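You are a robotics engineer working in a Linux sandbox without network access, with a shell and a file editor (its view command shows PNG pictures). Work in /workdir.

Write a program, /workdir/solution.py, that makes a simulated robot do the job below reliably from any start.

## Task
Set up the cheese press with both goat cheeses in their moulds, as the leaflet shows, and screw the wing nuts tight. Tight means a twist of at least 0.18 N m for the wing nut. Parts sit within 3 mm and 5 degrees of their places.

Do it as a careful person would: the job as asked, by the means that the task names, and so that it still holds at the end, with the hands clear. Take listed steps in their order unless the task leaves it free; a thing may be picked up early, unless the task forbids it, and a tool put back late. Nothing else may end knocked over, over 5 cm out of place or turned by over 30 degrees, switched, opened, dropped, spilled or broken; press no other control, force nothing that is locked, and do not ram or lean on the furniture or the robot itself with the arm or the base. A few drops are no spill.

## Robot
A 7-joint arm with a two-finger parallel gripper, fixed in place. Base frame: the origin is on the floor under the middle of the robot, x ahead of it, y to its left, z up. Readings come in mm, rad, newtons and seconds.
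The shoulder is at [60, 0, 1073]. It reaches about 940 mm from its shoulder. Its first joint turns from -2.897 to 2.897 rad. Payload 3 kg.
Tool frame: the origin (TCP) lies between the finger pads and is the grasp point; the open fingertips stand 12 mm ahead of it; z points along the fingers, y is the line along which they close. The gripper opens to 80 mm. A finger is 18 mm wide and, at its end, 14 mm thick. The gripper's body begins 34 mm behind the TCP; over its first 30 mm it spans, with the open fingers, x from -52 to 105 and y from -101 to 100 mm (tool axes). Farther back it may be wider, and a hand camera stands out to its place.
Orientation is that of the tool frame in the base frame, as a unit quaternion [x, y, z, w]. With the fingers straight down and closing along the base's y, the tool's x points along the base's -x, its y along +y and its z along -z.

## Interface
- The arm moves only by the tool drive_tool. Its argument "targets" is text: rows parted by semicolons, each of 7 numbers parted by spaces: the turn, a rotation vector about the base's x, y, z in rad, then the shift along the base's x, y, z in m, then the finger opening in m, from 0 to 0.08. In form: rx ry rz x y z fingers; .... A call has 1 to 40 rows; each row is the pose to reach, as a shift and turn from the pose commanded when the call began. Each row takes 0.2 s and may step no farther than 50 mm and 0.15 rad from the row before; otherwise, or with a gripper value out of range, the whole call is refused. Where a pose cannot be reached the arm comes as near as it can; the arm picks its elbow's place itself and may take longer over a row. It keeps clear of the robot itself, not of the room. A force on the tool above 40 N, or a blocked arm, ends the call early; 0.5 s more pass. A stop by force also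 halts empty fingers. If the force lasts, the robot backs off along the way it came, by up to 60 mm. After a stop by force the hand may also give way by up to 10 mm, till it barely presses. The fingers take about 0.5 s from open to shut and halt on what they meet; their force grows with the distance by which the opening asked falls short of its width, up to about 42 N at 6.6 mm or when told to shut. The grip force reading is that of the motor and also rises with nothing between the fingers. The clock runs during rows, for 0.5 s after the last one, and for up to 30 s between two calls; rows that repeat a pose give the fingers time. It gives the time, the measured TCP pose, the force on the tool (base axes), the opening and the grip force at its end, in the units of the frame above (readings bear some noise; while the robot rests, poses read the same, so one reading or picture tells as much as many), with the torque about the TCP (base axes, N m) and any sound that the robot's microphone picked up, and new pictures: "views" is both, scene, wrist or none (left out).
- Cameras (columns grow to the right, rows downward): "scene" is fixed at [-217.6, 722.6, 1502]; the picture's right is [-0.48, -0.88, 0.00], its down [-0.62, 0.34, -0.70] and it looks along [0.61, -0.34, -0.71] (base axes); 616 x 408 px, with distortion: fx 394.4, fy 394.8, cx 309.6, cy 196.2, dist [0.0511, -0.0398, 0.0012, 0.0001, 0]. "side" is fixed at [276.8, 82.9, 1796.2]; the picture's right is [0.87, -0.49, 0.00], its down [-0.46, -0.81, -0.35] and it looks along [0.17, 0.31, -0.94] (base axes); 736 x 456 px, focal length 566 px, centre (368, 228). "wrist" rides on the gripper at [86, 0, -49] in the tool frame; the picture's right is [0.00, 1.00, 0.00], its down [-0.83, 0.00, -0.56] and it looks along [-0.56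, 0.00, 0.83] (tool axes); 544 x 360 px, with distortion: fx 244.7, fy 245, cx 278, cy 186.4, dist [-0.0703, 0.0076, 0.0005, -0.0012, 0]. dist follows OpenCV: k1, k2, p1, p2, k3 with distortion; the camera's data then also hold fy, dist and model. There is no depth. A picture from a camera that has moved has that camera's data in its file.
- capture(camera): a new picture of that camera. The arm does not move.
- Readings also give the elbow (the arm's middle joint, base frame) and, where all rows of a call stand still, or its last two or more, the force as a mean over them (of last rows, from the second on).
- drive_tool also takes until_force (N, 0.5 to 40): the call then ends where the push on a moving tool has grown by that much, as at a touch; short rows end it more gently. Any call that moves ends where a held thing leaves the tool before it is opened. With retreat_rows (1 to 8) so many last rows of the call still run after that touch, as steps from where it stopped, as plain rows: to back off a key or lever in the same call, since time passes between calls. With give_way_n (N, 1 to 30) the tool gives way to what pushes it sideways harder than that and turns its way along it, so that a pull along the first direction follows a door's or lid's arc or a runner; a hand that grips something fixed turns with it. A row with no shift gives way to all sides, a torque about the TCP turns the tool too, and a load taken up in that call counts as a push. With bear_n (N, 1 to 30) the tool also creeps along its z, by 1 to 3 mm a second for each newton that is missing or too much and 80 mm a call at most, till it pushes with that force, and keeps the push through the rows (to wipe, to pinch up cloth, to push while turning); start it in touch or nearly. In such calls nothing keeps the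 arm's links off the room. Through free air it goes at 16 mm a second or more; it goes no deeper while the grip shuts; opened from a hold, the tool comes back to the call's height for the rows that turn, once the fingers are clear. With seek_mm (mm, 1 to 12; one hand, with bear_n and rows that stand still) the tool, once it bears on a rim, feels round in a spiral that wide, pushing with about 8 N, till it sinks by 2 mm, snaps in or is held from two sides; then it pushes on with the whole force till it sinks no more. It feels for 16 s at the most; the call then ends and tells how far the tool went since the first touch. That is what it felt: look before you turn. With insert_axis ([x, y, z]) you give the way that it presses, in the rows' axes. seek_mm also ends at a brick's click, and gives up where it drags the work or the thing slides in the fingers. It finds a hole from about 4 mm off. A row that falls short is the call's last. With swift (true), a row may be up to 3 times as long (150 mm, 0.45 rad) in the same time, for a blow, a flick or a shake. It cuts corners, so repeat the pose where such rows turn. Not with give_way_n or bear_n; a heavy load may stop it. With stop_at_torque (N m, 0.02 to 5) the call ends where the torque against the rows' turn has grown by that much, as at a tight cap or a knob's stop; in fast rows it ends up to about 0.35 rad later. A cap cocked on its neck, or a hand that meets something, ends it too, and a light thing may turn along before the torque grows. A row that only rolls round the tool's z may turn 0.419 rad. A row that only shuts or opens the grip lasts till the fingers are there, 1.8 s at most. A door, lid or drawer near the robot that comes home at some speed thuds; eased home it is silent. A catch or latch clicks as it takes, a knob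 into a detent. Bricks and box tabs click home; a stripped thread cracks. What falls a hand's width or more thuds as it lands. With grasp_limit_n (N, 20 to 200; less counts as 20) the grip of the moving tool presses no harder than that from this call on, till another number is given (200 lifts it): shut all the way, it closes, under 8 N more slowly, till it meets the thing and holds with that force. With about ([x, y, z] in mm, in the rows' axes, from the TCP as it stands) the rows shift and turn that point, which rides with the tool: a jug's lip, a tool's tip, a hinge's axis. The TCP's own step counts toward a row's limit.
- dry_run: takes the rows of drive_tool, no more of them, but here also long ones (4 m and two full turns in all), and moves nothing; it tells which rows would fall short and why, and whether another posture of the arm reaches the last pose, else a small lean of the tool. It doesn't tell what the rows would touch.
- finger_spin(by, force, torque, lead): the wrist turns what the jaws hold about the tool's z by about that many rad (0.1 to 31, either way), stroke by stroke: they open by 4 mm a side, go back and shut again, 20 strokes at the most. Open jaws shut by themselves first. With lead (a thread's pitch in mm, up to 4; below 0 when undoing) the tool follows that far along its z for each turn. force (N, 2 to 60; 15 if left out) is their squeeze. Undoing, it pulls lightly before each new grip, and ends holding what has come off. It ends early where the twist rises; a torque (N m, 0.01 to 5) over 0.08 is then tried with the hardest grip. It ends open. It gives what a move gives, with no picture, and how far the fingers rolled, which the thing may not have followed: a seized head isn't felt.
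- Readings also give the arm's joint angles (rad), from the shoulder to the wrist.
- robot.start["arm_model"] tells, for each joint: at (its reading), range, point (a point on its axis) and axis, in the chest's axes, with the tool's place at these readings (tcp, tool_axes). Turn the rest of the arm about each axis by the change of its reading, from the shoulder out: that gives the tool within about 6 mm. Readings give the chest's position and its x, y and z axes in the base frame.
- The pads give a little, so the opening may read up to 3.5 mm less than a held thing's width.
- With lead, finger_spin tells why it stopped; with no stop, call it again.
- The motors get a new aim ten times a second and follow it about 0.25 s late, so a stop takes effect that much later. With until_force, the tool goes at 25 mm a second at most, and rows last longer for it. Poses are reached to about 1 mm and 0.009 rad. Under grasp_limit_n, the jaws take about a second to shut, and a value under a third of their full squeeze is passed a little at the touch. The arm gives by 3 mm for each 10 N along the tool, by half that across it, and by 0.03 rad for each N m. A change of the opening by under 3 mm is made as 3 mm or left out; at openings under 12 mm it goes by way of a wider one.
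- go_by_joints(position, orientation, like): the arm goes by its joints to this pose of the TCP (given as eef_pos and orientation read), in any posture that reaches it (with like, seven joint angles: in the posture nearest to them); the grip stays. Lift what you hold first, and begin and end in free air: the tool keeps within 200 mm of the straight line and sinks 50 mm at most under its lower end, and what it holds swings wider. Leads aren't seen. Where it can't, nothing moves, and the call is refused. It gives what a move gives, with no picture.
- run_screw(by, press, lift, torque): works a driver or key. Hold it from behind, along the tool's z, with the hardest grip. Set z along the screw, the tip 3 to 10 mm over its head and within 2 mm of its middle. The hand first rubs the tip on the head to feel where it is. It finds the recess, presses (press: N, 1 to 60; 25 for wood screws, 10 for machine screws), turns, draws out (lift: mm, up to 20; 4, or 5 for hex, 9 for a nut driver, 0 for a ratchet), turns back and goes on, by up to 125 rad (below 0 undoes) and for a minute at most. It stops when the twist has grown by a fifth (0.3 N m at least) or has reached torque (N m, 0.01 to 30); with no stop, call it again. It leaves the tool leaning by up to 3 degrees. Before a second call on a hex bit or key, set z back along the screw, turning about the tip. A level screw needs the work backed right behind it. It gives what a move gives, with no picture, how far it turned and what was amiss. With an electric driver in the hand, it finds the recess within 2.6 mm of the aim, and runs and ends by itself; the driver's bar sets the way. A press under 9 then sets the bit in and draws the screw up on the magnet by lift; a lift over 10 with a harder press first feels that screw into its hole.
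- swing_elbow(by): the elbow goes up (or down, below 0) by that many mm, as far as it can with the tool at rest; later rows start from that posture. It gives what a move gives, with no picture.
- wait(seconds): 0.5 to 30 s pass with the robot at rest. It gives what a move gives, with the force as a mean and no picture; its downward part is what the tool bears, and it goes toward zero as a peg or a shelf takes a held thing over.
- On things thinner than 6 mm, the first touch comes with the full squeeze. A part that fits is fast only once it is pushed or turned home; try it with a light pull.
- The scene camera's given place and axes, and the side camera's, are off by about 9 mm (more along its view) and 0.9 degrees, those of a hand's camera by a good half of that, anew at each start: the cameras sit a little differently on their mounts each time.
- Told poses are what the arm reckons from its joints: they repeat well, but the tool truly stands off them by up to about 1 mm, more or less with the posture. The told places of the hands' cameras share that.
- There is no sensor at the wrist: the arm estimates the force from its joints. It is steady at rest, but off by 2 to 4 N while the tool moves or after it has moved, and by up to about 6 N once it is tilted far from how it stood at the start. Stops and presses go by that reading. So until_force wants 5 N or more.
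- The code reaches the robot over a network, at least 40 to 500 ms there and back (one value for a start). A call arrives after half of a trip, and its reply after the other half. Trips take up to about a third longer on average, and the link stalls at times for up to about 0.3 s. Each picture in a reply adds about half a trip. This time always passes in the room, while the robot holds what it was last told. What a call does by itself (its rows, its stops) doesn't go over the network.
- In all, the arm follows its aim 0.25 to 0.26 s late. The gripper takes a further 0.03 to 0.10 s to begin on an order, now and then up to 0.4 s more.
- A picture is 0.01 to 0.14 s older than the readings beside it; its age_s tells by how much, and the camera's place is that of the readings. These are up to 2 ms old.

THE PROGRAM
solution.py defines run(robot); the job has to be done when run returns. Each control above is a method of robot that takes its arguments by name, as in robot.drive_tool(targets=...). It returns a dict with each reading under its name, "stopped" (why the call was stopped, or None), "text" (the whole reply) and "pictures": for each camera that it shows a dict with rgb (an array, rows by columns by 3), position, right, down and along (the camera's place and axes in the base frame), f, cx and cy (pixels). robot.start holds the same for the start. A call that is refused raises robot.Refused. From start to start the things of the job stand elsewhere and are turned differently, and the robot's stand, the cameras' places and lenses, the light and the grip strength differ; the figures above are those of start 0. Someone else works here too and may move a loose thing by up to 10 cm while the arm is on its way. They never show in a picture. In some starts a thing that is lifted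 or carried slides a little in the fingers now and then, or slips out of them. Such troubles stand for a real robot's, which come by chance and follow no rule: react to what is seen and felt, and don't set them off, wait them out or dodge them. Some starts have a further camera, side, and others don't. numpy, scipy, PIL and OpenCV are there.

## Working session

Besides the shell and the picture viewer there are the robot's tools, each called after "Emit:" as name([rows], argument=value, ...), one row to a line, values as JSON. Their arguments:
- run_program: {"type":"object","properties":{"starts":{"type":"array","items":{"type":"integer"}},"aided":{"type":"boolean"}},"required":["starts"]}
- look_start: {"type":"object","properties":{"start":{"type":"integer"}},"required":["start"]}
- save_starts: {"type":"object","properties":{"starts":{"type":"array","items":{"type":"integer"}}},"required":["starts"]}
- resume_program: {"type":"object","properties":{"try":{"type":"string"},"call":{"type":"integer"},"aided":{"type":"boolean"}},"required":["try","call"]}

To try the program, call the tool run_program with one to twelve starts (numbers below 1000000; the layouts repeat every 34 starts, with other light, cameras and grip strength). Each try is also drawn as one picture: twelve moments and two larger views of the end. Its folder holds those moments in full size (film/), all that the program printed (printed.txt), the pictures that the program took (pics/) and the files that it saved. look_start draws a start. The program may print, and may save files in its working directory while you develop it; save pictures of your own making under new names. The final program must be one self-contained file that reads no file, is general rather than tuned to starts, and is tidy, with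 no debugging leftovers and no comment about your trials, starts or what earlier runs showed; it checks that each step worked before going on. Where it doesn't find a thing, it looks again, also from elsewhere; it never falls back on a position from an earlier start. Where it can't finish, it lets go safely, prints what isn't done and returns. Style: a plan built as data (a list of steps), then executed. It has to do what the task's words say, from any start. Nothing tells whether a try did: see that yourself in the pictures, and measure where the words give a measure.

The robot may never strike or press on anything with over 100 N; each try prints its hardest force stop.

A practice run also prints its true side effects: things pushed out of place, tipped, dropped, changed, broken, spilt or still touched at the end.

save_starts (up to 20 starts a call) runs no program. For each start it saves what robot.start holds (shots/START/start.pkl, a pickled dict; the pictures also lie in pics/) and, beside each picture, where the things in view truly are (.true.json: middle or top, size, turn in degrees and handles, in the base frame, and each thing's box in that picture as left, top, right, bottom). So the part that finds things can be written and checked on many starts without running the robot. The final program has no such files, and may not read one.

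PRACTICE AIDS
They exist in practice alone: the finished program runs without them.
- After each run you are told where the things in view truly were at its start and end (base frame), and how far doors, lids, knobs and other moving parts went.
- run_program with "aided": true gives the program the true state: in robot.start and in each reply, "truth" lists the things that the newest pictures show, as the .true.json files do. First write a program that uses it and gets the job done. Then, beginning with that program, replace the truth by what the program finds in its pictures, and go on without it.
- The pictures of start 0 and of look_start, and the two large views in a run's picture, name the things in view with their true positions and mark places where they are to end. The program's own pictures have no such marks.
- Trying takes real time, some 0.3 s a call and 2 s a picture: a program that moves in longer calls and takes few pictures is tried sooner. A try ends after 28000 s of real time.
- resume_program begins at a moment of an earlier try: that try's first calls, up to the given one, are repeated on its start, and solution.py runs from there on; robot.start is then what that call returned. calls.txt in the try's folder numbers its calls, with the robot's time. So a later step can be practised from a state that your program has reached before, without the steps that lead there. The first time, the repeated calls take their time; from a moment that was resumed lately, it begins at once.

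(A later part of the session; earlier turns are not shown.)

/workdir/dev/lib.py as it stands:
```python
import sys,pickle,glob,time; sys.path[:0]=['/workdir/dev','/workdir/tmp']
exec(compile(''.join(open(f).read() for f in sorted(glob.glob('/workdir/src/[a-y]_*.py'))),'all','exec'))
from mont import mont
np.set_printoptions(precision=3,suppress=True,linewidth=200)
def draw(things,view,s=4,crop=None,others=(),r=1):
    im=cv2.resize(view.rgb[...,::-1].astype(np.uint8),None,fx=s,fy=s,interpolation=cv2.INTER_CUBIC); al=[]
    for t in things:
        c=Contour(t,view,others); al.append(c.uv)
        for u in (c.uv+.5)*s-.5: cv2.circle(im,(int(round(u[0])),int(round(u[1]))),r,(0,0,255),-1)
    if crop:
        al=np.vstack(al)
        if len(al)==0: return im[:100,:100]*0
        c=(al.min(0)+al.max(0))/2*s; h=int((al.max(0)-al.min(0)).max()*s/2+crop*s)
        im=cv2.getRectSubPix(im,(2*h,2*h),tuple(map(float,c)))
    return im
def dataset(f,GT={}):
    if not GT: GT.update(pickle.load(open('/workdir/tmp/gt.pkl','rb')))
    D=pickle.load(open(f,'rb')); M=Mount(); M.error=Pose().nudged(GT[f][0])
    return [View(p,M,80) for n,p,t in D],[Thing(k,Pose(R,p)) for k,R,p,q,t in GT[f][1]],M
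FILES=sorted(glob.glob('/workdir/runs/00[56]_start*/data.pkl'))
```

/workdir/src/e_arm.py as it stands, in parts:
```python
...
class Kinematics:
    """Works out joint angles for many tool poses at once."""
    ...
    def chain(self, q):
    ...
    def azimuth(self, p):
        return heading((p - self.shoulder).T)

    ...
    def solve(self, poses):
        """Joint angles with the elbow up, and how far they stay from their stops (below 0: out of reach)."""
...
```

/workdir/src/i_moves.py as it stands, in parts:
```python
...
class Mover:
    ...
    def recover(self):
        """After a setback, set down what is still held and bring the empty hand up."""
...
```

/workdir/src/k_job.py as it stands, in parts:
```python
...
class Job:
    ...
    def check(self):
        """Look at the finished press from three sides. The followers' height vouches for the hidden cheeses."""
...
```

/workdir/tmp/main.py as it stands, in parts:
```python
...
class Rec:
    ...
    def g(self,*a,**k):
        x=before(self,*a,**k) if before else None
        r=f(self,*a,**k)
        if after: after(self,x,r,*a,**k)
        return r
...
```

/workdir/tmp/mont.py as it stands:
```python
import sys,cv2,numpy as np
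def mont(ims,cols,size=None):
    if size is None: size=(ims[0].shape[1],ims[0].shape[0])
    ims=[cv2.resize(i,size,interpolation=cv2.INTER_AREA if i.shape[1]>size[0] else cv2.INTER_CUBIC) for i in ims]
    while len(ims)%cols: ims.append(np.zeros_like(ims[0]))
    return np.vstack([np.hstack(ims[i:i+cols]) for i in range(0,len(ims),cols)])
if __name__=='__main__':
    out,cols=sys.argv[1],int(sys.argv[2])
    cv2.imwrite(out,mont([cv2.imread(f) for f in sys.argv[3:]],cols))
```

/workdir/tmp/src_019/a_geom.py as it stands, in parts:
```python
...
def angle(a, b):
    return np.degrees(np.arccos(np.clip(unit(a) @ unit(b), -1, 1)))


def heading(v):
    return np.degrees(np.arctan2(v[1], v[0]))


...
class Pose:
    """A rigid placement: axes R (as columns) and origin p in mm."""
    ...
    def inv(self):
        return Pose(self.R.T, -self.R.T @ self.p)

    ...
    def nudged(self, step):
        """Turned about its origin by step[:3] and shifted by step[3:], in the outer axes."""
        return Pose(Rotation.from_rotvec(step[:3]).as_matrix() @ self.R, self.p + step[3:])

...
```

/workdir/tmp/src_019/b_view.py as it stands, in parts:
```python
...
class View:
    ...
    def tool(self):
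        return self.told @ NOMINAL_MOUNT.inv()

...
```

```bash
cd /workdir
cat > tmp/q1.py <<'E'
import sys; sys.path.insert(0,'/workdir/dev')
from lib import *
def P(r): return Pose(Rotation.from_quat(r['orientation']).as_matrix(),r['eef_pos'])
data=[]
for f in sorted(glob.glob('runs/0[12][09]_start*/tape.pkl')):
    if '010' in f: continue
    T=pickle.load(open(f,'rb')); arm=Kinematics(T[0][2]); last=T[0][2]
    for i,(name,k,r) in enumerate(T[1:],1):
        if name=='drive_tool' and not r['stopped']:
            rows=np.array([x.split() for x in k['targets'].split(';')],float)
            poses=[P(last).nudged(x[:6]*(1,1,1,1e3,1e3,1e3)) for x in rows]
            data.append((f[5:-9],i,arm,np.array(last['joint angles']),poses,np.array(r['joint angles']),P(r),r['time_s']-last['time_s'],r['text']))
        if 'eef_pos' in r: last=r
pickle.dump([(a,b,(c.at,c.range,c.points,c.axes,c.tool.R,c.tool.p),d,[(p.R,p.p) for p in e],f,(g.R,g.p),h,t) for a,b,c,d,e,f,g,h,t in data],open('tmp/moves.pkl','wb'))
for a,b,arm,q0,poses,q1,end,dt,text in data:
    if angle(poses[-1].R[:,2],-Z)>60 and len(poses)>10:
        print(a,b,len(poses),'dt%.0f'%dt,q0.round(2),'->',q1.round(2),'model',arm.solve([poses[-1]])[0][0][[0,4,5,6]].round(2),'az %.0f'%((heading(poses[-1].R[:,2])-arm.azimuth(poses[-1].p)+180)%360-180),'miss%.0f'%np.linalg.norm(end.p-poses[-1].p))
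        if np.linalg.norm(end.p-poses[-1].p)>5: print(text[-420:])
E
python3 tmp/q1.py
```

```text
019_start1 111 24 dt6 [-1.04  1.13  0.77  1.4  -0.86  0.96 -0.56] -> [-0.26  0.89  0.57  1.78 -1.31  2.17 -0.37] model [ 0.22 -1.03  1.87 -0.48] az -103 miss0
019_start1 137 23 dt6 [-0.92  0.82  0.21  1.66 -0.22  0.71  1.22] -> [-1.31  1.1   0.6   1.4   0.61  1.85  0.83] model [-0.88  0.99  2.09  0.63] az 114 miss1
019_start2 114 24 dt6 [ 0.51  0.99 -0.13  1.31  0.19  0.81 -1.03] -> [ 1.45  0.96 -0.48  1.54 -0.83  1.68 -0.76] model [ 1.09 -1.11  1.89 -0.65] az -102 miss0
019_start2 138 37 dt8 [ 0.28  0.9  -0.14  1.48  0.16  0.77 -1.16] -> [-0.13  0.65  0.26  2.05  1.84  1.28  0.39] model [0.11 1.94 1.4  0.42] az 51 miss1
019_start3 118 37 dt8 [-0.25  0.88 -0.22  1.53  0.23  0.75  0.94] -> [ 0.58  0.86 -0.09  1.62 -0.92  1.94 -0.56] model [ 0.5  -0.96  1.98 -0.53] az -111 miss1
019_start3 131 26 dt6 [-0.22  0.94 -0.05  1.45  0.06  0.67 -0.16] -> [-1.37  0.84  0.74  2.11  1.15  1.28 -2.65] model [-0.68  1.49  1.71 -2.74] az 73 miss1
019_start5 149 29 dt6 [-0.14  0.85 -0.44  1.67  0.47  0.72 -0.28] -> [ 0.88  0.96 -0.56  1.66 -0.68  1.74 -0.72] model [ 0.42 -0.99  1.98 -0.54] az -109 miss1
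019_start5 176 28 dt6 [ 0.04  0.88 -0.6   1.72  0.66  0.76 -0.93] -> [-0.4   0.96 -0.38  1.51  1.26  2.18  0.53] model [-0.69  1.05  1.99  0.59] az 107 miss1
020_start11 150 24 dt1 [ 1.35  0.84 -1.31  2.51 -0.48 -0.55 -2.48] -> [ 1.36  0.77 -1.17  2.56 -0.06 -0.57 -3.13] model [ 0.58 -2.31  1.34 -3.32] az -32 miss122
th: 43.0
gripper_force: 35.4
joint angles: [1.361, 0.773, -1.173, 2.564, -0.061, -0.574, -3.126]
elbow: [185.2, 223.0, 1277.1]
out of reach, approached as far as the arm can: row 3 (row 3: joint 6 at its end (1 is at the shoulder); short by 4.0 mm and 0.087 rad)
joints allow a turn about the tool's z of: [5.585, -0.698]
chest position: [0.0, 0.1, 1072.9]
chest axes: [[1.0, 0.0, 0.0], [0.0, 1.0, 0.0], [0.0, 0.0, 1.0]]
020_start11 151 18 dt1 [ 1.36  0.77 -1.17  2.56 -0.06 -0.57 -3.13] -> [ 1.4   0.8  -1.2   2.57 -0.07 -0.57 -3.15] model [ 0.57 -2.28  1.27 -3.41] az -32 miss106
dth: 43.0
gripper_force: 35.4
joint angles: [1.395, 0.799, -1.197, 2.569, -0.066, -0.567, -3.152]
elbow: [178.9, 230.1, 1272.1]
out of reach, approached as far as the arm can: row 1 (row 1: joint 6 at its end (1 is at the shoulder); short by 3.0 mm and 0.07 rad)
joints allow a turn about the tool's z of: [5.585, -0.698]
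chest position: [0.0, 0.1, 1072.9]
chest axes: [[1.0, 0.0, 0.0], [0.0, 1.0, 0.0], [0.0, 0.0, 1.0]]
020_start11 196 40 dt9 [ 0.26  1.14 -0.81  1.4   0.88  0.96  0.82] -> [ 1.68  1.12 -1.07  2.   -0.54  1.16 -0.9 ] model [ 0.73 -1.25  1.74 -0.53] az -88 miss1
020_start19 119 38 dt9 [ 0.55  0.85 -0.38  1.63  0.42  0.74  0.82] -> [ 1.54  0.9  -0.47  1.69 -1.03  1.53 -0.68] model [ 1.16 -1.3   1.77 -0.61] az -88 miss1
020_start19 147 40 dt9 [ 0.41  0.84 -0.24  1.62  0.28  0.71 -1.79] -> [0.11 0.68 0.08 1.96 1.82 1.39 0.47] model [0.18 1.85 1.44 0.48] az 56 miss1
020_start20 130 27 dt6 [-0.18  1.03 -0.45  1.32  0.5   0.9  -1.26] -> [ 1.23  1.1  -0.85  1.75 -0.57  1.5  -0.84] model [ 0.52 -1.1   1.91 -0.54] az -101 miss0
020_start20 146 23 dt5 [-0.04  0.77 -0.42  1.83  0.48  0.64 -2.14] -> [-0.54  0.73 -0.1   1.87  1.33  1.78 -2.63] model [-0.62  1.28  1.74 -2.62] az 87 miss1
020_start29 131 36 dt8 [-0.57  0.72  0.06  1.81 -0.07  0.62  0.53] -> [ 0.25  0.63  0.26  2.1  -1.27  1.88 -0.36] model [ 0.5  -1.19  1.76 -0.39] az -89 miss1
020_start29 144 37 dt8 [-0.75  1.2   0.29  0.96 -0.4   1.   -1.92] -> [-0.95  0.91  0.26  1.6   0.82  1.99  0.61] model [-0.74  0.94  2.11  0.53] az 115 miss1
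020_start6 124 28 dt6 [ 0.17  1.   -0.09  1.25  0.48  1.22 -2.41] -> [ 2.    1.26 -1.04  1.94 -0.8   0.98 -0.71] model [ 1.1  -1.57  1.7  -0.47] az -72 miss1
020_start6 142 40 dt9 [ 0.55  1.3  -0.37  0.79  0.41  1.01 -0.34] -> [ 1.74  1.16 -1.41  2.22 -0.54 -0.57 -2.56] model [ 0.59 -2.31  0.45 -1.64] az -20 miss1
020_start6 143 21 dt1 [ 1.74  1.16 -1.41  2.22 -0.54 -0.57 -2.56] -> [ 1.81  1.12 -1.3   2.32 -0.1  -0.57 -3.31] model [ 0.94 -2.41  1.45 -3.33] az -29 miss120
idth: 42.8
gripper_force: 31.8
joint angles: [1.806, 1.124, -1.295, 2.316, -0.098, -0.571, -3.311]
elbow: [67.9, 305.1, 1189.1]
out of reach, approached as far as the arm can: row 4 (row 4: joint 6 at its end (1 is at the shoulder); short by 6.0 mm and 0.122 rad)
joints allow a turn about the tool's z of: [5.76, -0.524]
chest position: [0.1, 0.3, 1072.8]
chest axes: [[1.0, 0.0, 0.0], [0.0, 1.0, 0.0], [0.0, 0.0, 1.0]]
020_start6 144 14 dt1 [ 1.81  1.12 -1.3   2.32 -0.1  -0.57 -3.31] -> [ 1.86  1.18 -1.32  2.34 -0.06 -0.56 -3.42] model [ 0.93 -2.41  1.35 -3.43] az -29 miss83
dth: 42.8
gripper_force: 31.9
joint angles: [1.859, 1.185, -1.318, 2.339, -0.058, -0.564, -3.417]
elbow: [51.1, 311.0, 1173.2]
out of reach, approached as far as the arm can: row 2 (row 2: joint 6 at its end (1 is at the shoulder); short by 5.0 mm and 0.105 rad)
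joints allow a turn about the tool's z of: [5.934, -0.524]
chest position: [0.1, 0.3, 1072.8]
chest axes: [[1.0, 0.0, 0.0], [0.0, 1.0, 0.0], [0.0, 0.0, 1.0]]
020_start6 145 40 dt2 [ 1.86  1.18 -1.32  2.34 -0.06 -0.56 -3.42] -> [ 1.86  1.25 -1.33  2.34 -0.09 -0.58 -3.32] model [ 0.71 -2.52  0.92 -1.77] az -24 miss185
idth: 42.8
gripper_force: 32.1
joint angles: [1.862, 1.253, -1.326, 2.337, -0.094, -0.579, -3.323]
elbow: [49.0, 317.0, 1153.1]
out of reach, approached as far as the arm can: row 4 (row 4: joint 6 at its end (1 is at the shoulder); short by 6.0 mm and 0.017 rad)
joints allow a turn about the tool's z of: [5.76, -0.524]
chest position: [0.1, 0.3, 1072.8]
chest axes: [[1.0, 0.0, 0.0], [0.0, 1.0, 0.0], [0.0, 0.0, 1.0]]
020_start8 130 37 dt10 [ 1.26  1.16 -0.94  1.83  1.36  0.46 -0.2 ] -> [ 2.17  1.38 -1.1   1.92 -0.59  1.02 -0.85] model [ 1.22 -1.5   1.77 -0.5 ] az -77 miss1
020_start8 162 23 dt6 [ 0.32  0.79 -0.02  1.69  0.01  0.67 -2.08] -> [-0.25  0.87  0.46  1.74  1.15  1.42 -2.48] model [ 0.13  1.41  1.67 -2.54] az 81 miss0
020_start9 154 40 dt9 [ 0.28  1.06 -0.98  1.83  1.11  0.93  0.44] -> [ 1.5   1.39 -1.17  2.04 -0.25  1.05 -1.06] model [ 0.42 -1.26  1.74 -0.49] az -87 miss1
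020_start9 177 38 dt8 [-0.35  1.38 -0.56  0.7   0.55  1.12 -2.27] -> [-0.47  1.11 -0.35  1.26  1.27  2.31  0.59] model [-0.7   1.04  2.16  0.66] az 114 miss1
```

```bash
cd /workdir && cat > tmp/q2.py <<'E'
import sys; sys.path.insert(0,'/workdir/dev')
from lib import *
D=pickle.load(open('tmp/moves.pkl','rb'))
def mk(c):
    a=Kinematics.__new__(Kinematics); a.at,a.range,a.points,a.axes=c[:4]; a.tool=Pose(*c[4:]); a.shoulder=a.points[0]; return a
def follow(arm,q,poses,W,k):
    q=q.copy()
    for goal in poses:
        for it in range(3):
            R,p,axes,points=(x[0] for x in arm.chain(q[None]))
            miss=np.r_[(goal.p-p)/400,Rotation.from_matrix(goal.R@R.T).as_rotvec()]
            J=np.c_[np.cross(axes,p-points)/400,axes].T
            Ji=(W[:,None]*J.T)@np.linalg.inv(J@(W[:,None]*J.T)+1e-4*np.eye(6))
            q=q+Ji@miss
            if k and it==0: q+=(np.eye(7)-Ji@J)@(arm.range.mean(1)-q)*k
    return q
S=[d for d in D if len(d[4])>12 and np.linalg.norm(d[6][1]-d[4][-1][1])<3][::6]
print(len(S))
for k in (0,0.005,0.02):
    E=[];E0=[]
    for a,b,c,q0,poses,q1,end,dt,text in S:
        arm=mk(c); poses=[Pose(*p) for p in poses]; q=follow(arm,q0,poses,np.ones(7),k); E.append(q[2]-q1[2]); E0.append(q0[2]-q1[2])
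    print(k,np.std(E),np.abs(E).max(),'no change',np.std(E0))
    if k==0: print(np.c_[[d[3][2] for d in S],[d[5][2] for d in S],E,[len(d[4]) for d in S]][:25].round(2))
E
OMP_NUM_THREADS=1 python3 tmp/q2.py
```

```text
117
0 0.021734032502254846 0.06613222923353623 no change 0.3198877597372511
[[-0.04  0.65 -0.   17.  ]
 [ 0.71  0.47  0.02 14.  ]
 [ 0.34  0.83  0.04 18.  ]
 [ 0.78  0.37 -0.01 15.  ]
 [ 0.57  0.71 -0.   13.  ]
 [ 1.11  0.9   0.   17.  ]
 [ 0.77  0.57  0.01 24.  ]
 [ 0.41  0.2   0.01 13.  ]
 [ 0.16  0.29  0.03 13.  ]
 [ 0.38  0.08  0.03 23.  ]
 [-0.68 -0.46 -0.03 14.  ]
 [-0.44 -0.06 -0.01 20.  ]
 [-0.32 -0.68  0.   22.  ]
 [-0.07  0.1   0.02 13.  ]
 [-0.42  0.28  0.   37.  ]
 [ 0.27  0.09  0.01 17.  ]
 [ 0.05  0.27  0.02 14.  ]
 [-0.09  0.15 -0.02 19.  ]
 [ 0.16  0.45 -0.01 18.  ]
 [ 0.26  0.25 -0.06 23.  ]
 [ 0.61  0.59  0.   40.  ]
 [ 0.4   0.57  0.03 16.  ]
 [-0.02  0.23 -0.03 21.  ]
 [ 0.35 -0.04  0.01 20.  ]
 [ 0.49  0.19  0.01 17.  ]]
0.005 0.04338747197435946 0.16773355360029796 no change 0.3198877597372511
0.02 0.1495461280168498 0.5405993491911493 no change 0.3198877597372511
```

```bash
cd /workdir && wc -l src/* && ls dev tmp runs
```

```text
  153 src/a_geom.py
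  213 src/b_view.py
   63 src/c_shapes.py
  158 src/d_find.py
  133 src/e_arm.py
  136 src/f_room.py
  192 src/g_bench.py
   85 src/h_grips.py
  222 src/i_moves.py
   88 src/j_screw.py
  127 src/k_job.py
   43 src/z_run.py
 1613 total
dev:
ba.py
collect.py
cover.py
dbg.py
dims.py
dims2.py
exp1.py
exp2.py
exp3.py
exp4.py
exp5.py
exp6.py
exp7.py
exp8.py
full.py
gt.py
handfit.py
lib.py
mock.py
ortho.py
trace.py

runs:
003_start0
004_start24
005_start4
005_start6
006_start11
006_start13
006_start18
006_start19
006_start20
006_start26
006_start29
006_start31
006_start33
006_start7
006_start8
006_start9
007_start0
008_start0
009_start0
010_start0
011_start0
012_start0
013_start0
014_start0
015_start0
016_start0
017_start0
018_start0
019_start1
019_start2
019_start3
019_start5
020_start11
020_start19
020_start20
020_start29
020_start33
020_start6
020_start8
020_start9

tmp:
b1.py
b2.py
b3.py
b4.py
b5.py
b6.py
c1.txt
c2.txt
col.py
col2.py
cols.pkl
grid.png
gt.pkl
h1.py
h2.py
h3.py
h4.py
leaf.png
log.txt
m1.png
m2.png
main.py
mont.py
mount24.pkl
moves.pkl
n1.py
n2.py
o0
o1
p1.py
p2.py
p3.py
p4.py
q1.py
q2.py
src_019
state_bar.pkl
state_cheeses.pkl
state_down.pkl
state_followers.pkl
state_moulds.pkl
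state_nuts.pkl
state_over.pkl
state_pan.pkl
state_perched.pkl
state_seated.pkl
state_staged.pkl
state_stood.pkl
state_tight.pkl
tape.pkl
tr.py
v.png
v1.py
v2.py
v3.py
v4.py
v5.py
v6.py
xlib.py
```

```bash
cd /workdir && cat src/a_geom.py src/e_arm.py src/f_room.py
```

```text
from collections import Counter
from itertools import chain, product

import numpy as np
import cv2
from scipy.spatial import ConvexHull
from scipy.spatial.transform import Rotation

X, Y, Z = np.eye(3)


# ---------------------------------------------------------------- poses

def unit(v):
    return v / np.maximum(np.linalg.norm(v, axis=-1, keepdims=True), 1e-9)


def turn(axis, degrees):
    return cv2.Rodrigues(unit(np.asarray(axis, float)) * np.radians(degrees))[0]


def angle(a, b):
    return np.degrees(np.arccos(np.clip(unit(a) @ unit(b), -1, 1)))


def heading(v):
    return np.degrees(np.arctan2(v[1], v[0]))


def shortest_turn(a, b):
    return turn(np.cross(a, b), angle(a, b))


class Pose:
    """A rigid placement: axes R (as columns) and origin p in mm."""

    def __init__(self, R=np.eye(3), p=(0, 0, 0)):
        self.R, self.p = np.array(R, float), np.array(p, float)

    def __matmul__(self, other):
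        return Pose(self.R @ other.R, self(other.p))

    def __call__(self, points):
        return np.asarray(points, float) @ self.R.T + self.p

    def inv(self):
        return Pose(self.R.T, -self.R.T @ self.p)

    def shifted(self, by):
        return Pose(self.R, self.p + by)

    def nudged(self, step):
        """Turned about its origin by step[:3] and shifted by step[3:], in the outer axes."""
        return Pose(Rotation.from_rotvec(step[:3]).as_matrix() @ self.R, self.p + step[3:])

    def step_to(self, other):
        return np.r_[Rotation.from_matrix(other.R @ self.R.T).as_rotvec(), other.p - self.p]

    def tilt(self):
        return angle(self.R[:, 2], Z)


# ---------------------------------------------------------------- solids

class Convex:
    """The convex hull of some points, as face planes and edges."""

    def __init__(self, points):
        self.corners = np.asarray(points, float)
        hull = ConvexHull(self.corners)
        self.planes = np.unique(hull.equations.round(5), axis=0)
        self.triangles, self.normals = self.corners[hull.simplices], hull.equations[:, :3]
        self.edges = [(*self.corners[np.delete(hull.simplices[i], k)], self.normals[i], self.normals[j])
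                      for i, near in enumerate(hull.neighbors) for k, j in enumerate(near)
                      if i < j and self.normals[i] @ self.normals[j] < 0.9999]

    def span(self, points, eye, grow):
        """Where the rays from the points (0) to the eye (1) enter and leave the hull."""
        start = points @ self.planes[:, :3].T + (self.planes[:, 3] - grow)
        rate = self.planes[:, :3] @ eye + (self.planes[:, 3] - grow) - start
        at = -start / np.where(np.abs(rate) < 1e-9, 1e-9, rate)
        return np.where(rate < 0, at, 0).max(1).clip(0), np.where(rate >= 0, at, 1).min(1).clip(None, 1)

    def distance(self, points):
        return (points @ self.planes[:, :3].T + self.planes[:, 3]).max(-1)


def lathe(profile, at=(0, 0), sides=36):
    a = np.arange(sides) * 2 * np.pi / sides
    even = 2 / (1 + np.cos(np.pi / sides))
    return Convex([(at[0] + r * even * c, at[1] + r * even * s, z)
                   for r, z in profile for c, s in zip(np.cos(a), np.sin(a))])


def cylinder(radius, z0, z1, at=(0, 0), sides=36):
    return lathe([(radius, z0), (radius, z1)], at, sides)


def box(xs, ys, zs):
    return Convex([(x, y, z) for x in xs for y in ys for z in zs])


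def slab(length, width, z0, z1, corner=0.0):
    arc = np.radians([0, 30, 60, 90])
    return Convex([(sx * (length / 2 - corner + corner * np.cos(a)), sy * (width / 2 - corner + corner * np.sin(a)), z)
                   for sx in (-1, 1) for sy in (-1, 1) for a in arc for z in (z0, z1)])


class Shape:
    """A union of solids, each a convex body followed by the hollows cut from it."""

    def __init__(self, solids, spacing):
        self.solids = solids
        rows = []
        for owner, solid in enumerate(solids):
            for piece in solid:
                for a, b, n1, n2 in piece.edges:
                    count = max(1, round(np.linalg.norm(b - a) / spacing))
                    rows += [np.r_[a + (b - a) * (i + 0.5) / count, (b - a) / count, n1, n2, piece is not solid[0], owner]
                             for i in range(count)]
        rows = np.array(rows)
        self.points, self.tangents, self.n1, self.n2 = np.split(rows[:, :12], 4, axis=1)
        self.inner, self.owner = rows[:, 12] > 0, rows[:, 13]
        self.sharp = (self.n1 * self.n2).sum(1) < 0.5
        self.corners = np.vstack([solid[0].corners for solid in solids])
        self.centre = (self.corners.min(0) + self.corners.max(0)) / 2
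        self.radius = np.linalg.norm(self.corners - self.centre, axis=1).max()
        cloud = np.random.default_rng(0).uniform(self.corners.min(0), self.corners.max(0), (3000, 3))
        self.core = cloud[self.distance(cloud) < -1][:80]
        self.skin = self.points[~self.inner]

    def distance(self, points):
        return np.min([body.distance(points) for body, *_ in self.solids], axis=0)

    def hides(self, points, eye, slack=0.25):
        hidden = np.zeros(len(points), bool)
        for body, *hollows in self.solids:
            enter, leave = body.span(points, eye, -slack)
            hit = leave > enter
            for hollow in hollows:
                h_enter, h_leave = hollow.span(points, eye, slack)
                hit &= (h_enter > enter) | (h_leave < leave)
            hidden |= hit
        return hidden

    def contour(self, eye):
        """The indices of the edge points that show from the eye, and which of them lie on an outline."""
        sight = eye - self.points
        front1, front2 = (sight * self.n1).sum(1) > 0, (sight * self.n2).sum(1) > 0
        outline = (front1 != front2) & ~self.inner
        index = np.flatnonzero(outline | (self.sharp & (front1 | self.inner)))
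        index = index[~self.hides(self.points[index], eye)]
        return index, outline[index]


# ---------------------------------------------------------------- the arm

DOWN = np.diag([-1.0, 1.0, -1.0])
OPEN, RELEASE = 80.0, 9.0


class Setback(Exception):
    """A step did not go as it should; the text says what was seen or felt."""


class Kinematics:
    """Works out joint angles for many tool poses at once."""

    def __init__(self, start):
        model = start["arm_model"]
        chest = Pose(np.transpose(start["chest axes"]), start["chest position"])
        self.at, self.range = np.array(model["at"]), np.array(model["range"])
        self.points, self.axes = chest(model["point"]), unit(np.array(model["axis"])) @ chest.R.T
        self.tool = Pose(Rotation.from_quat(start["orientation"]).as_matrix(), start["eef_pos"])
        self.shoulder = self.points[0]

    def chain(self, q):
        R, p = np.tile(np.eye(3), (len(q), 1, 1)), np.zeros((len(q), 3))
        axes, points = [], []
        for axis, point, change in zip(self.axes, self.points, (q - self.at).T):
            axes.append(R @ axis)
            points.append(R @ point + p)
            R = R @ Rotation.from_rotvec(change[:, None] * axis).as_matrix()
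            p = points[-1] - R @ point
        return R @ self.tool.R, R @ self.tool.p + p, np.stack(axes, 1), np.stack(points, 1)

    def azimuth(self, p):
        return heading((p - self.shoulder).T)

    def upright_at(self, p, yaw=0.0):
        """Fingers straight down at p, with the camera toward the robot when yaw is 0."""
        return Pose(turn(Z, self.azimuth(np.asarray(p)) + yaw) @ DOWN, p)

    def solve(self, poses):
        """Joint angles with the elbow up, and how far they stay from their stops (below 0: out of reach)."""
        goal_R, goal_p = np.array([pose.R for pose in poses]), np.array([pose.p for pose in poses])
        q = np.tile([0.0, 0.5, 0.0, 1.8, 0.0, 0.85, 0.0], (len(poses), 1))
        q[:, 0] = np.radians(self.azimuth(goal_p))
        low, high = self.range.T.copy()
        low[3], middle = 0.5, self.range[6].mean()
        for i in range(24):
            R, p, axes, points = self.chain(q)
            miss = np.c_[(goal_p - p) / 400, Rotation.from_matrix(goal_R @ R.transpose(0, 2, 1)).as_rotvec()]
            if i == 0:
                spin = goal_R.transpose(0, 2, 1) @ R
                q[:, 6] -= np.arctan2(spin[:, 1, 0] - spin[:, 0, 1], spin[:, 0, 0] + spin[:, 1, 1])
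                continue
            rates = np.concatenate([np.cross(axes, p[:, None] - points) / 400, axes], 2)
            rates[:, 2] = 0
            step = rates @ np.linalg.solve(rates.transpose(0, 2, 1) @ rates + 0.05 * 0.7 ** i * np.eye(6), miss[..., None])
            q[:, :6] = (q[:, :6] + step[:, :6, 0].clip(-0.4, 0.4)).clip(low[:6], high[:6])
            q[:, 6] = (q[:, 6] + step[:, 6, 0] - middle + np.pi) % (2 * np.pi) + middle - np.pi
        error = np.linalg.norm(miss, axis=1)
        return q, np.where(error < 0.002, np.minimum(q - low, high - q).min(1), -error - 0.1)


class Hand:
    """Drives the tool and keeps its latest readings."""

    def __init__(self, robot):
        self.robot, self.arm, self.mount = robot, Kinematics(robot.start), Mount()
        self.opening, self.bias = OPEN, Pose()
        self.read(robot.start)

    def read(self, reply):
        self.reply, self.view = reply, None
        told = Pose(Rotation.from_quat(reply["orientation"]).as_matrix(), reply["eef_pos"])
        self.pose = Pose(self.bias.R @ told.R, told.p + self.bias.p)
        self.width, self.twist = reply["grip_width"], -float(self.pose.R[:, 2] @ reply["moment"])
        self.joints = np.array(reply["joint angles"])
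        if "wrist" in (reply.get("pictures") or {}):
            self.see(reply["pictures"]["wrist"])

    def see(self, picture):
        """The camera's told place is finer than the tool's, so it also corrects the latter."""
        self.view = View(picture, self.mount, self.width)
        seen = self.view.tool()
        self.bias = self.bias.nudged(0.5 * self.pose.step_to(seen))
        self.pose = seen
        return self.view

    def look(self):
        return self.view or self.see(self.robot.capture(camera="wrist")["pictures"]["wrist"])

    def drive(self, poses, openings=None, origin=None, **options):
        """Run through the poses, one a row, and tell why the robot stopped early, if it did.

        origin is the pose last asked for, where a load keeps the tool off it."""
        openings = [self.opening] * len(poses) if openings is None else openings
        for first in range(0, len(poses), 40):
            start = origin if origin and not first else self.pose
            rows = [np.r_[start.step_to(pose) * (1, 1, 1, 1e-3, 1e-3, 1e-3), opening / 1000]
                    for pose, opening in zip(poses[first:first + 40], openings[first:])]
            extra = {k: v for k, v in options.items() if k != "views" or first + 40 >= len(poses)}
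            self.read(self.robot.drive_tool(targets=";".join(" ".join(f"{v:.6f}" for v in row) for row in rows), **extra))
            self.opening = openings[first + len(rows) - 1]
            if self.reply["stopped"]:
                break
        return self.reply["stopped"]

    def line(self, goal, pace=30.0, settle=1, **options):
        return self.drive(between(self.pose, goal, pace) + [goal] * settle, **options)

    def grip(self, opening, rows=2, **options):
        return self.drive([self.pose] * rows, [float(np.clip(opening, 0, OPEN))] * rows, **options)


def between(a, b, pace=30.0, twist=None, ease=False):
    """Poses along the straight way from a to b; twist is the roll about the tool's z, in degrees."""
    swing = shortest_turn(a.R[:, 2], b.R[:, 2])
    rest = (swing @ a.R).T @ b.R
    roll = heading(rest[:, 0])
    if twist is not None:
        roll += 360 * round((twist - roll) / 360)
    swing = Rotation.from_matrix(swing).as_rotvec()
    count = max(np.linalg.norm(b.p - a.p) / pace, np.hypot(np.linalg.norm(swing), np.radians(roll)) / 0.13, 1)
    speeds = np.ones(int(np.ceil(count)))
    if ease and count > 2:
        speeds = np.r_[0.4, speeds, 0.4]
    return [Pose(Rotation.from_rotvec(swing * t).as_matrix() @ a.R @ turn(Z, roll * t), a.p + (b.p - a.p) * t)
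            for t in np.cumsum(speeds) / speeds.sum()]


def divided(poses, pace):
    """The way from the first of the poses through the others, in steps no longer than pace."""
    return [step for a, b in zip(poses, poses[1:]) for step in between(a, b, pace)]


# ---------------------------------------------------------------- keeping clear

def shell(front, back, spacing):
    """Points on the skin of a block between two rectangles, each given as (x0, x1, y0, y1, z)."""
    front, back = np.array(front, float), np.array(back, float)
    depths = np.linspace(0, 1, int(abs(back[4] - front[4]) / spacing) + 2)
    points = []
    for t in depths:
        x0, x1, y0, y1, z = front + (back - front) * t
        points += [(x, y, z) for x in np.linspace(x0, x1, int((x1 - x0) / spacing) + 2)
                   for y in np.linspace(y0, y1, int((y1 - y0) / spacing) + 2)
                   if t in (0, 1) or x in (x0, x1) or y in (y0, y1)]
    return np.array(points)


FINGER_SKIN = np.vstack([shell((-9, 9, 0, 14, 12), (-9, 9, 0, 15, -6), 5),
                         shell((-10, 10, 4, 16, -8), (-10.5, 10.5, 2, 26, -34), 8)])
BODY_SKIN = np.vstack([shell((-20, 20, -101, 101, -34), (-31, 31, -102, 102, -100), 11),
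                       shell((-52, -20, -17, 17, -40), (-52, -20, -17, 17, -85), 11),
                       shell((-34, 34, -102, 102, -105), (-45, 45, -95, 95, -150), 25),
                       shell((-45, 45, -45, 45, -105), (-55, 55, -55, 55, -260), 30),
                       NOMINAL_MOUNT(shell((-14, 14, -14, 14, 1), (-14, 14, -14, 14, -27), 10)),
                       np.linspace((86, 0, -58), (30, 0, -88), 8)])
BALL = unit(np.array([(x, y, z) for x in (-1, 0, 1) for y in (-1, 0, 1) for z in (-1, 0) if x or y or z], float))


def placed(points, poses):
    return points @ np.array([pose.R.T for pose in poses]) + np.array([pose.p for pose in poses])[:, None]


def column(body, pose, xy, grow):
    """The heights at which upright lines through xy enter and leave a convex body."""
    normals = body.planes[:, :3] @ pose.R.T
    rest = xy @ normals[:, :2].T + (body.planes[:, 3] - normals @ pose.p - grow)
    level = -rest / np.where(np.abs(normals[:, 2]) < 1e-6, 1e-6, normals[:, 2])
    roof = normals[:, 2] > -1e-6
    return level[..., ~roof].max(-1), level[..., roof].min(-1)


def finger_points(poses, opening):
    """Points on both fingers at each pose, for one opening or one for each."""
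    skin = FINGER_SKIN + Y * np.reshape(opening, (-1, 1, 1)) / 2
    return placed(np.concatenate([skin, skin * (1, -1, 1)], 1), poses)


class Relief:
    """The height of everything on the table. What is clear of it may also rise or sink there straight.

    unknown is how high things may stand that are not among those given."""
    CELL = 1.5
    MARGINS = np.array([0, 1.5, 3, 4.5, 6, 9, 12, 18])

    def __init__(self, things, table_z, unknown=0.0):
        self.table_z = table_z
        corners = np.vstack([[(600, 0, 0)]] + [t.pose(t.shape.corners) for t in things])[:, :2]
        self.origin = corners.min(0) - 30
        top = np.full(((corners.max(0) + 30 - self.origin) / self.CELL).astype(int), table_z + unknown, np.float32)
        for thing in things:
            for body, *hollows in thing.shape.solids:
                cells = ((thing.pose(body.corners)[:, :2] - self.origin) / self.CELL).astype(int)
                window = tuple(slice(a, b + 2) for a, b in zip(cells.min(0), cells.max(0)))
                xy = np.moveaxis(np.mgrid[window], 0, -1) * self.CELL + self.origin
                low, high = column(body, thing.pose, xy, 0.3)
                for hollow in hollows:
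                    floor, roof = column(hollow, thing.pose, xy, 0.3)
                    high = np.where((roof >= high - 0.01) & (hollow.distance(
                        thing.pose.inv()(np.dstack([xy, high - 3]))) < -0.5), floor, high)
                top[window] = np.maximum(top[window], np.where(high > low, high - 0.3, 0))
        discs = [cv2.getStructuringElement(cv2.MORPH_ELLIPSE, (2 * round(m / self.CELL) + 1,) * 2) for m in self.MARGINS]
        self.tops = np.stack([cv2.dilate(top, disc) for disc in discs], -1)

    def heights(self, points):
        cells = np.rint((points[..., :2] - self.origin) / self.CELL).astype(int).clip(0, np.array(self.tops.shape[:2]) - 1)
        return self.tops[cells[..., 0], cells[..., 1]]

    def room(self, points, above=np.inf):
        """For each set of points, the widest margin that it keeps (-1 if none); upward, no more than above."""
        gaps = (points[..., 2:] - self.heights(points)).min(-2)
        return np.r_[-1, self.MARGINS][(gaps >= np.minimum(self.MARGINS, above).clip(0.7)).sum(-1)]

    def finger_room(self, poses, opening, above=1.0):
        return self.room(finger_points(poses, opening), above)

    def shortfall(self, points, margin=1):
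        """For each set of points, how far it must rise to just touch the heights widened by MARGINS[margin]."""
        return (self.heights(points)[..., margin] - points[..., 2]).max(-1)

    def arm_room(self, arm, poses):
        """Joint angles for the poses, their distance from the stops, and the margin kept by hand and forearm."""
        joints, slack = arm.solve(poses)
        points = arm.chain(joints)[3]
        links = [points[:, 4:5] + (points[:, 3:4] - points[:, 4:5]) * t + BALL * 85 for t in (0, 0.3, 0.6)]
        return joints, slack, self.room(np.concatenate([placed(BODY_SKIN, poses)] + links, 1))


def route(hand, goal, relief, load=None, pace=38.0):
    """Poses that take the tool up, across and down to the goal, clear of everything; load: points it carries.

    Where it has to, the way across bows sideways, or the tool banks to keep the wrist from going straight."""
    here = hand.pose
    change = np.degrees(hand.arm.solve([goal])[0][0] - hand.joints)
    twist = change[6] - change[0] - change[2]
    inward = unit((hand.arm.shoulder - (here.p + goal.p) / 2) * (1, 1, 0))
    lowest = max(here.p[2], goal.p[2])
    far = np.linalg.norm((goal.p - here.p)[:2]) > 100
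    ways = product((0, 15, 30, 50, 75, 100, 130, 170, 230, 300), ((0, 0), (80, 0), (160, 0), (-100, 0), (0, 0.6), (0, -0.6)))
    for rise, (bow, bank) in sorted(ways, key=lambda way: way[0] + np.abs(way[1]) @ (1, 300)):
        top, over = (pose.shifted(Z * (lowest + rise - pose.p[2])) for pose in (here, goal))
        across = between(top, over, pace, twist, ease=True)
        swell = np.sin(np.linspace(0, np.pi, len(across) + 1)[1:])
        across = divided([top] + [pose.nudged(np.r_[inward * bank, inward * bow] * s) for pose, s in zip(across, swell)], 48)
        fine = divided([top] + across, 13)
        points = finger_points(fine, hand.opening)
        if load is not None:
            points = np.concatenate([points, placed(load, fine)], 1)
        if relief.room(points).min() < 12 or (far and points[..., 2].min() < relief.table_z + LOOSE_HEIGHT):
            continue
        joints, slack, room = relief.arm_room(hand.arm, fine)
        if slack.min() > 0.02 and room.min() >= 12 and np.abs(np.diff(joints, axis=0)).max(initial=0) < 1:
            up = between(here, top, pace, ease=True) if top.p[2] - here.p[2] > 1 else []
            down = between(over, goal, pace, ease=True) if over.p[2] - goal.p[2] > 1 else []
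            return up + across + down
    return None


def leaning(arm, target, yaw, lean):
    """The tool's axes over the target, with the fingers tipped away from the robot by lean."""
    return turn(Z, arm.azimuth(target)) @ turn(Y, -lean) @ turn(Z, yaw) @ DOWN


def viewpoint(arm, target, distance, yaw, lean):
    """The tool pose that aims the camera at the target."""
    R = leaning(arm, target, yaw, lean)
    return Pose(R, target - R @ NOMINAL_MOUNT(Z * distance))
```

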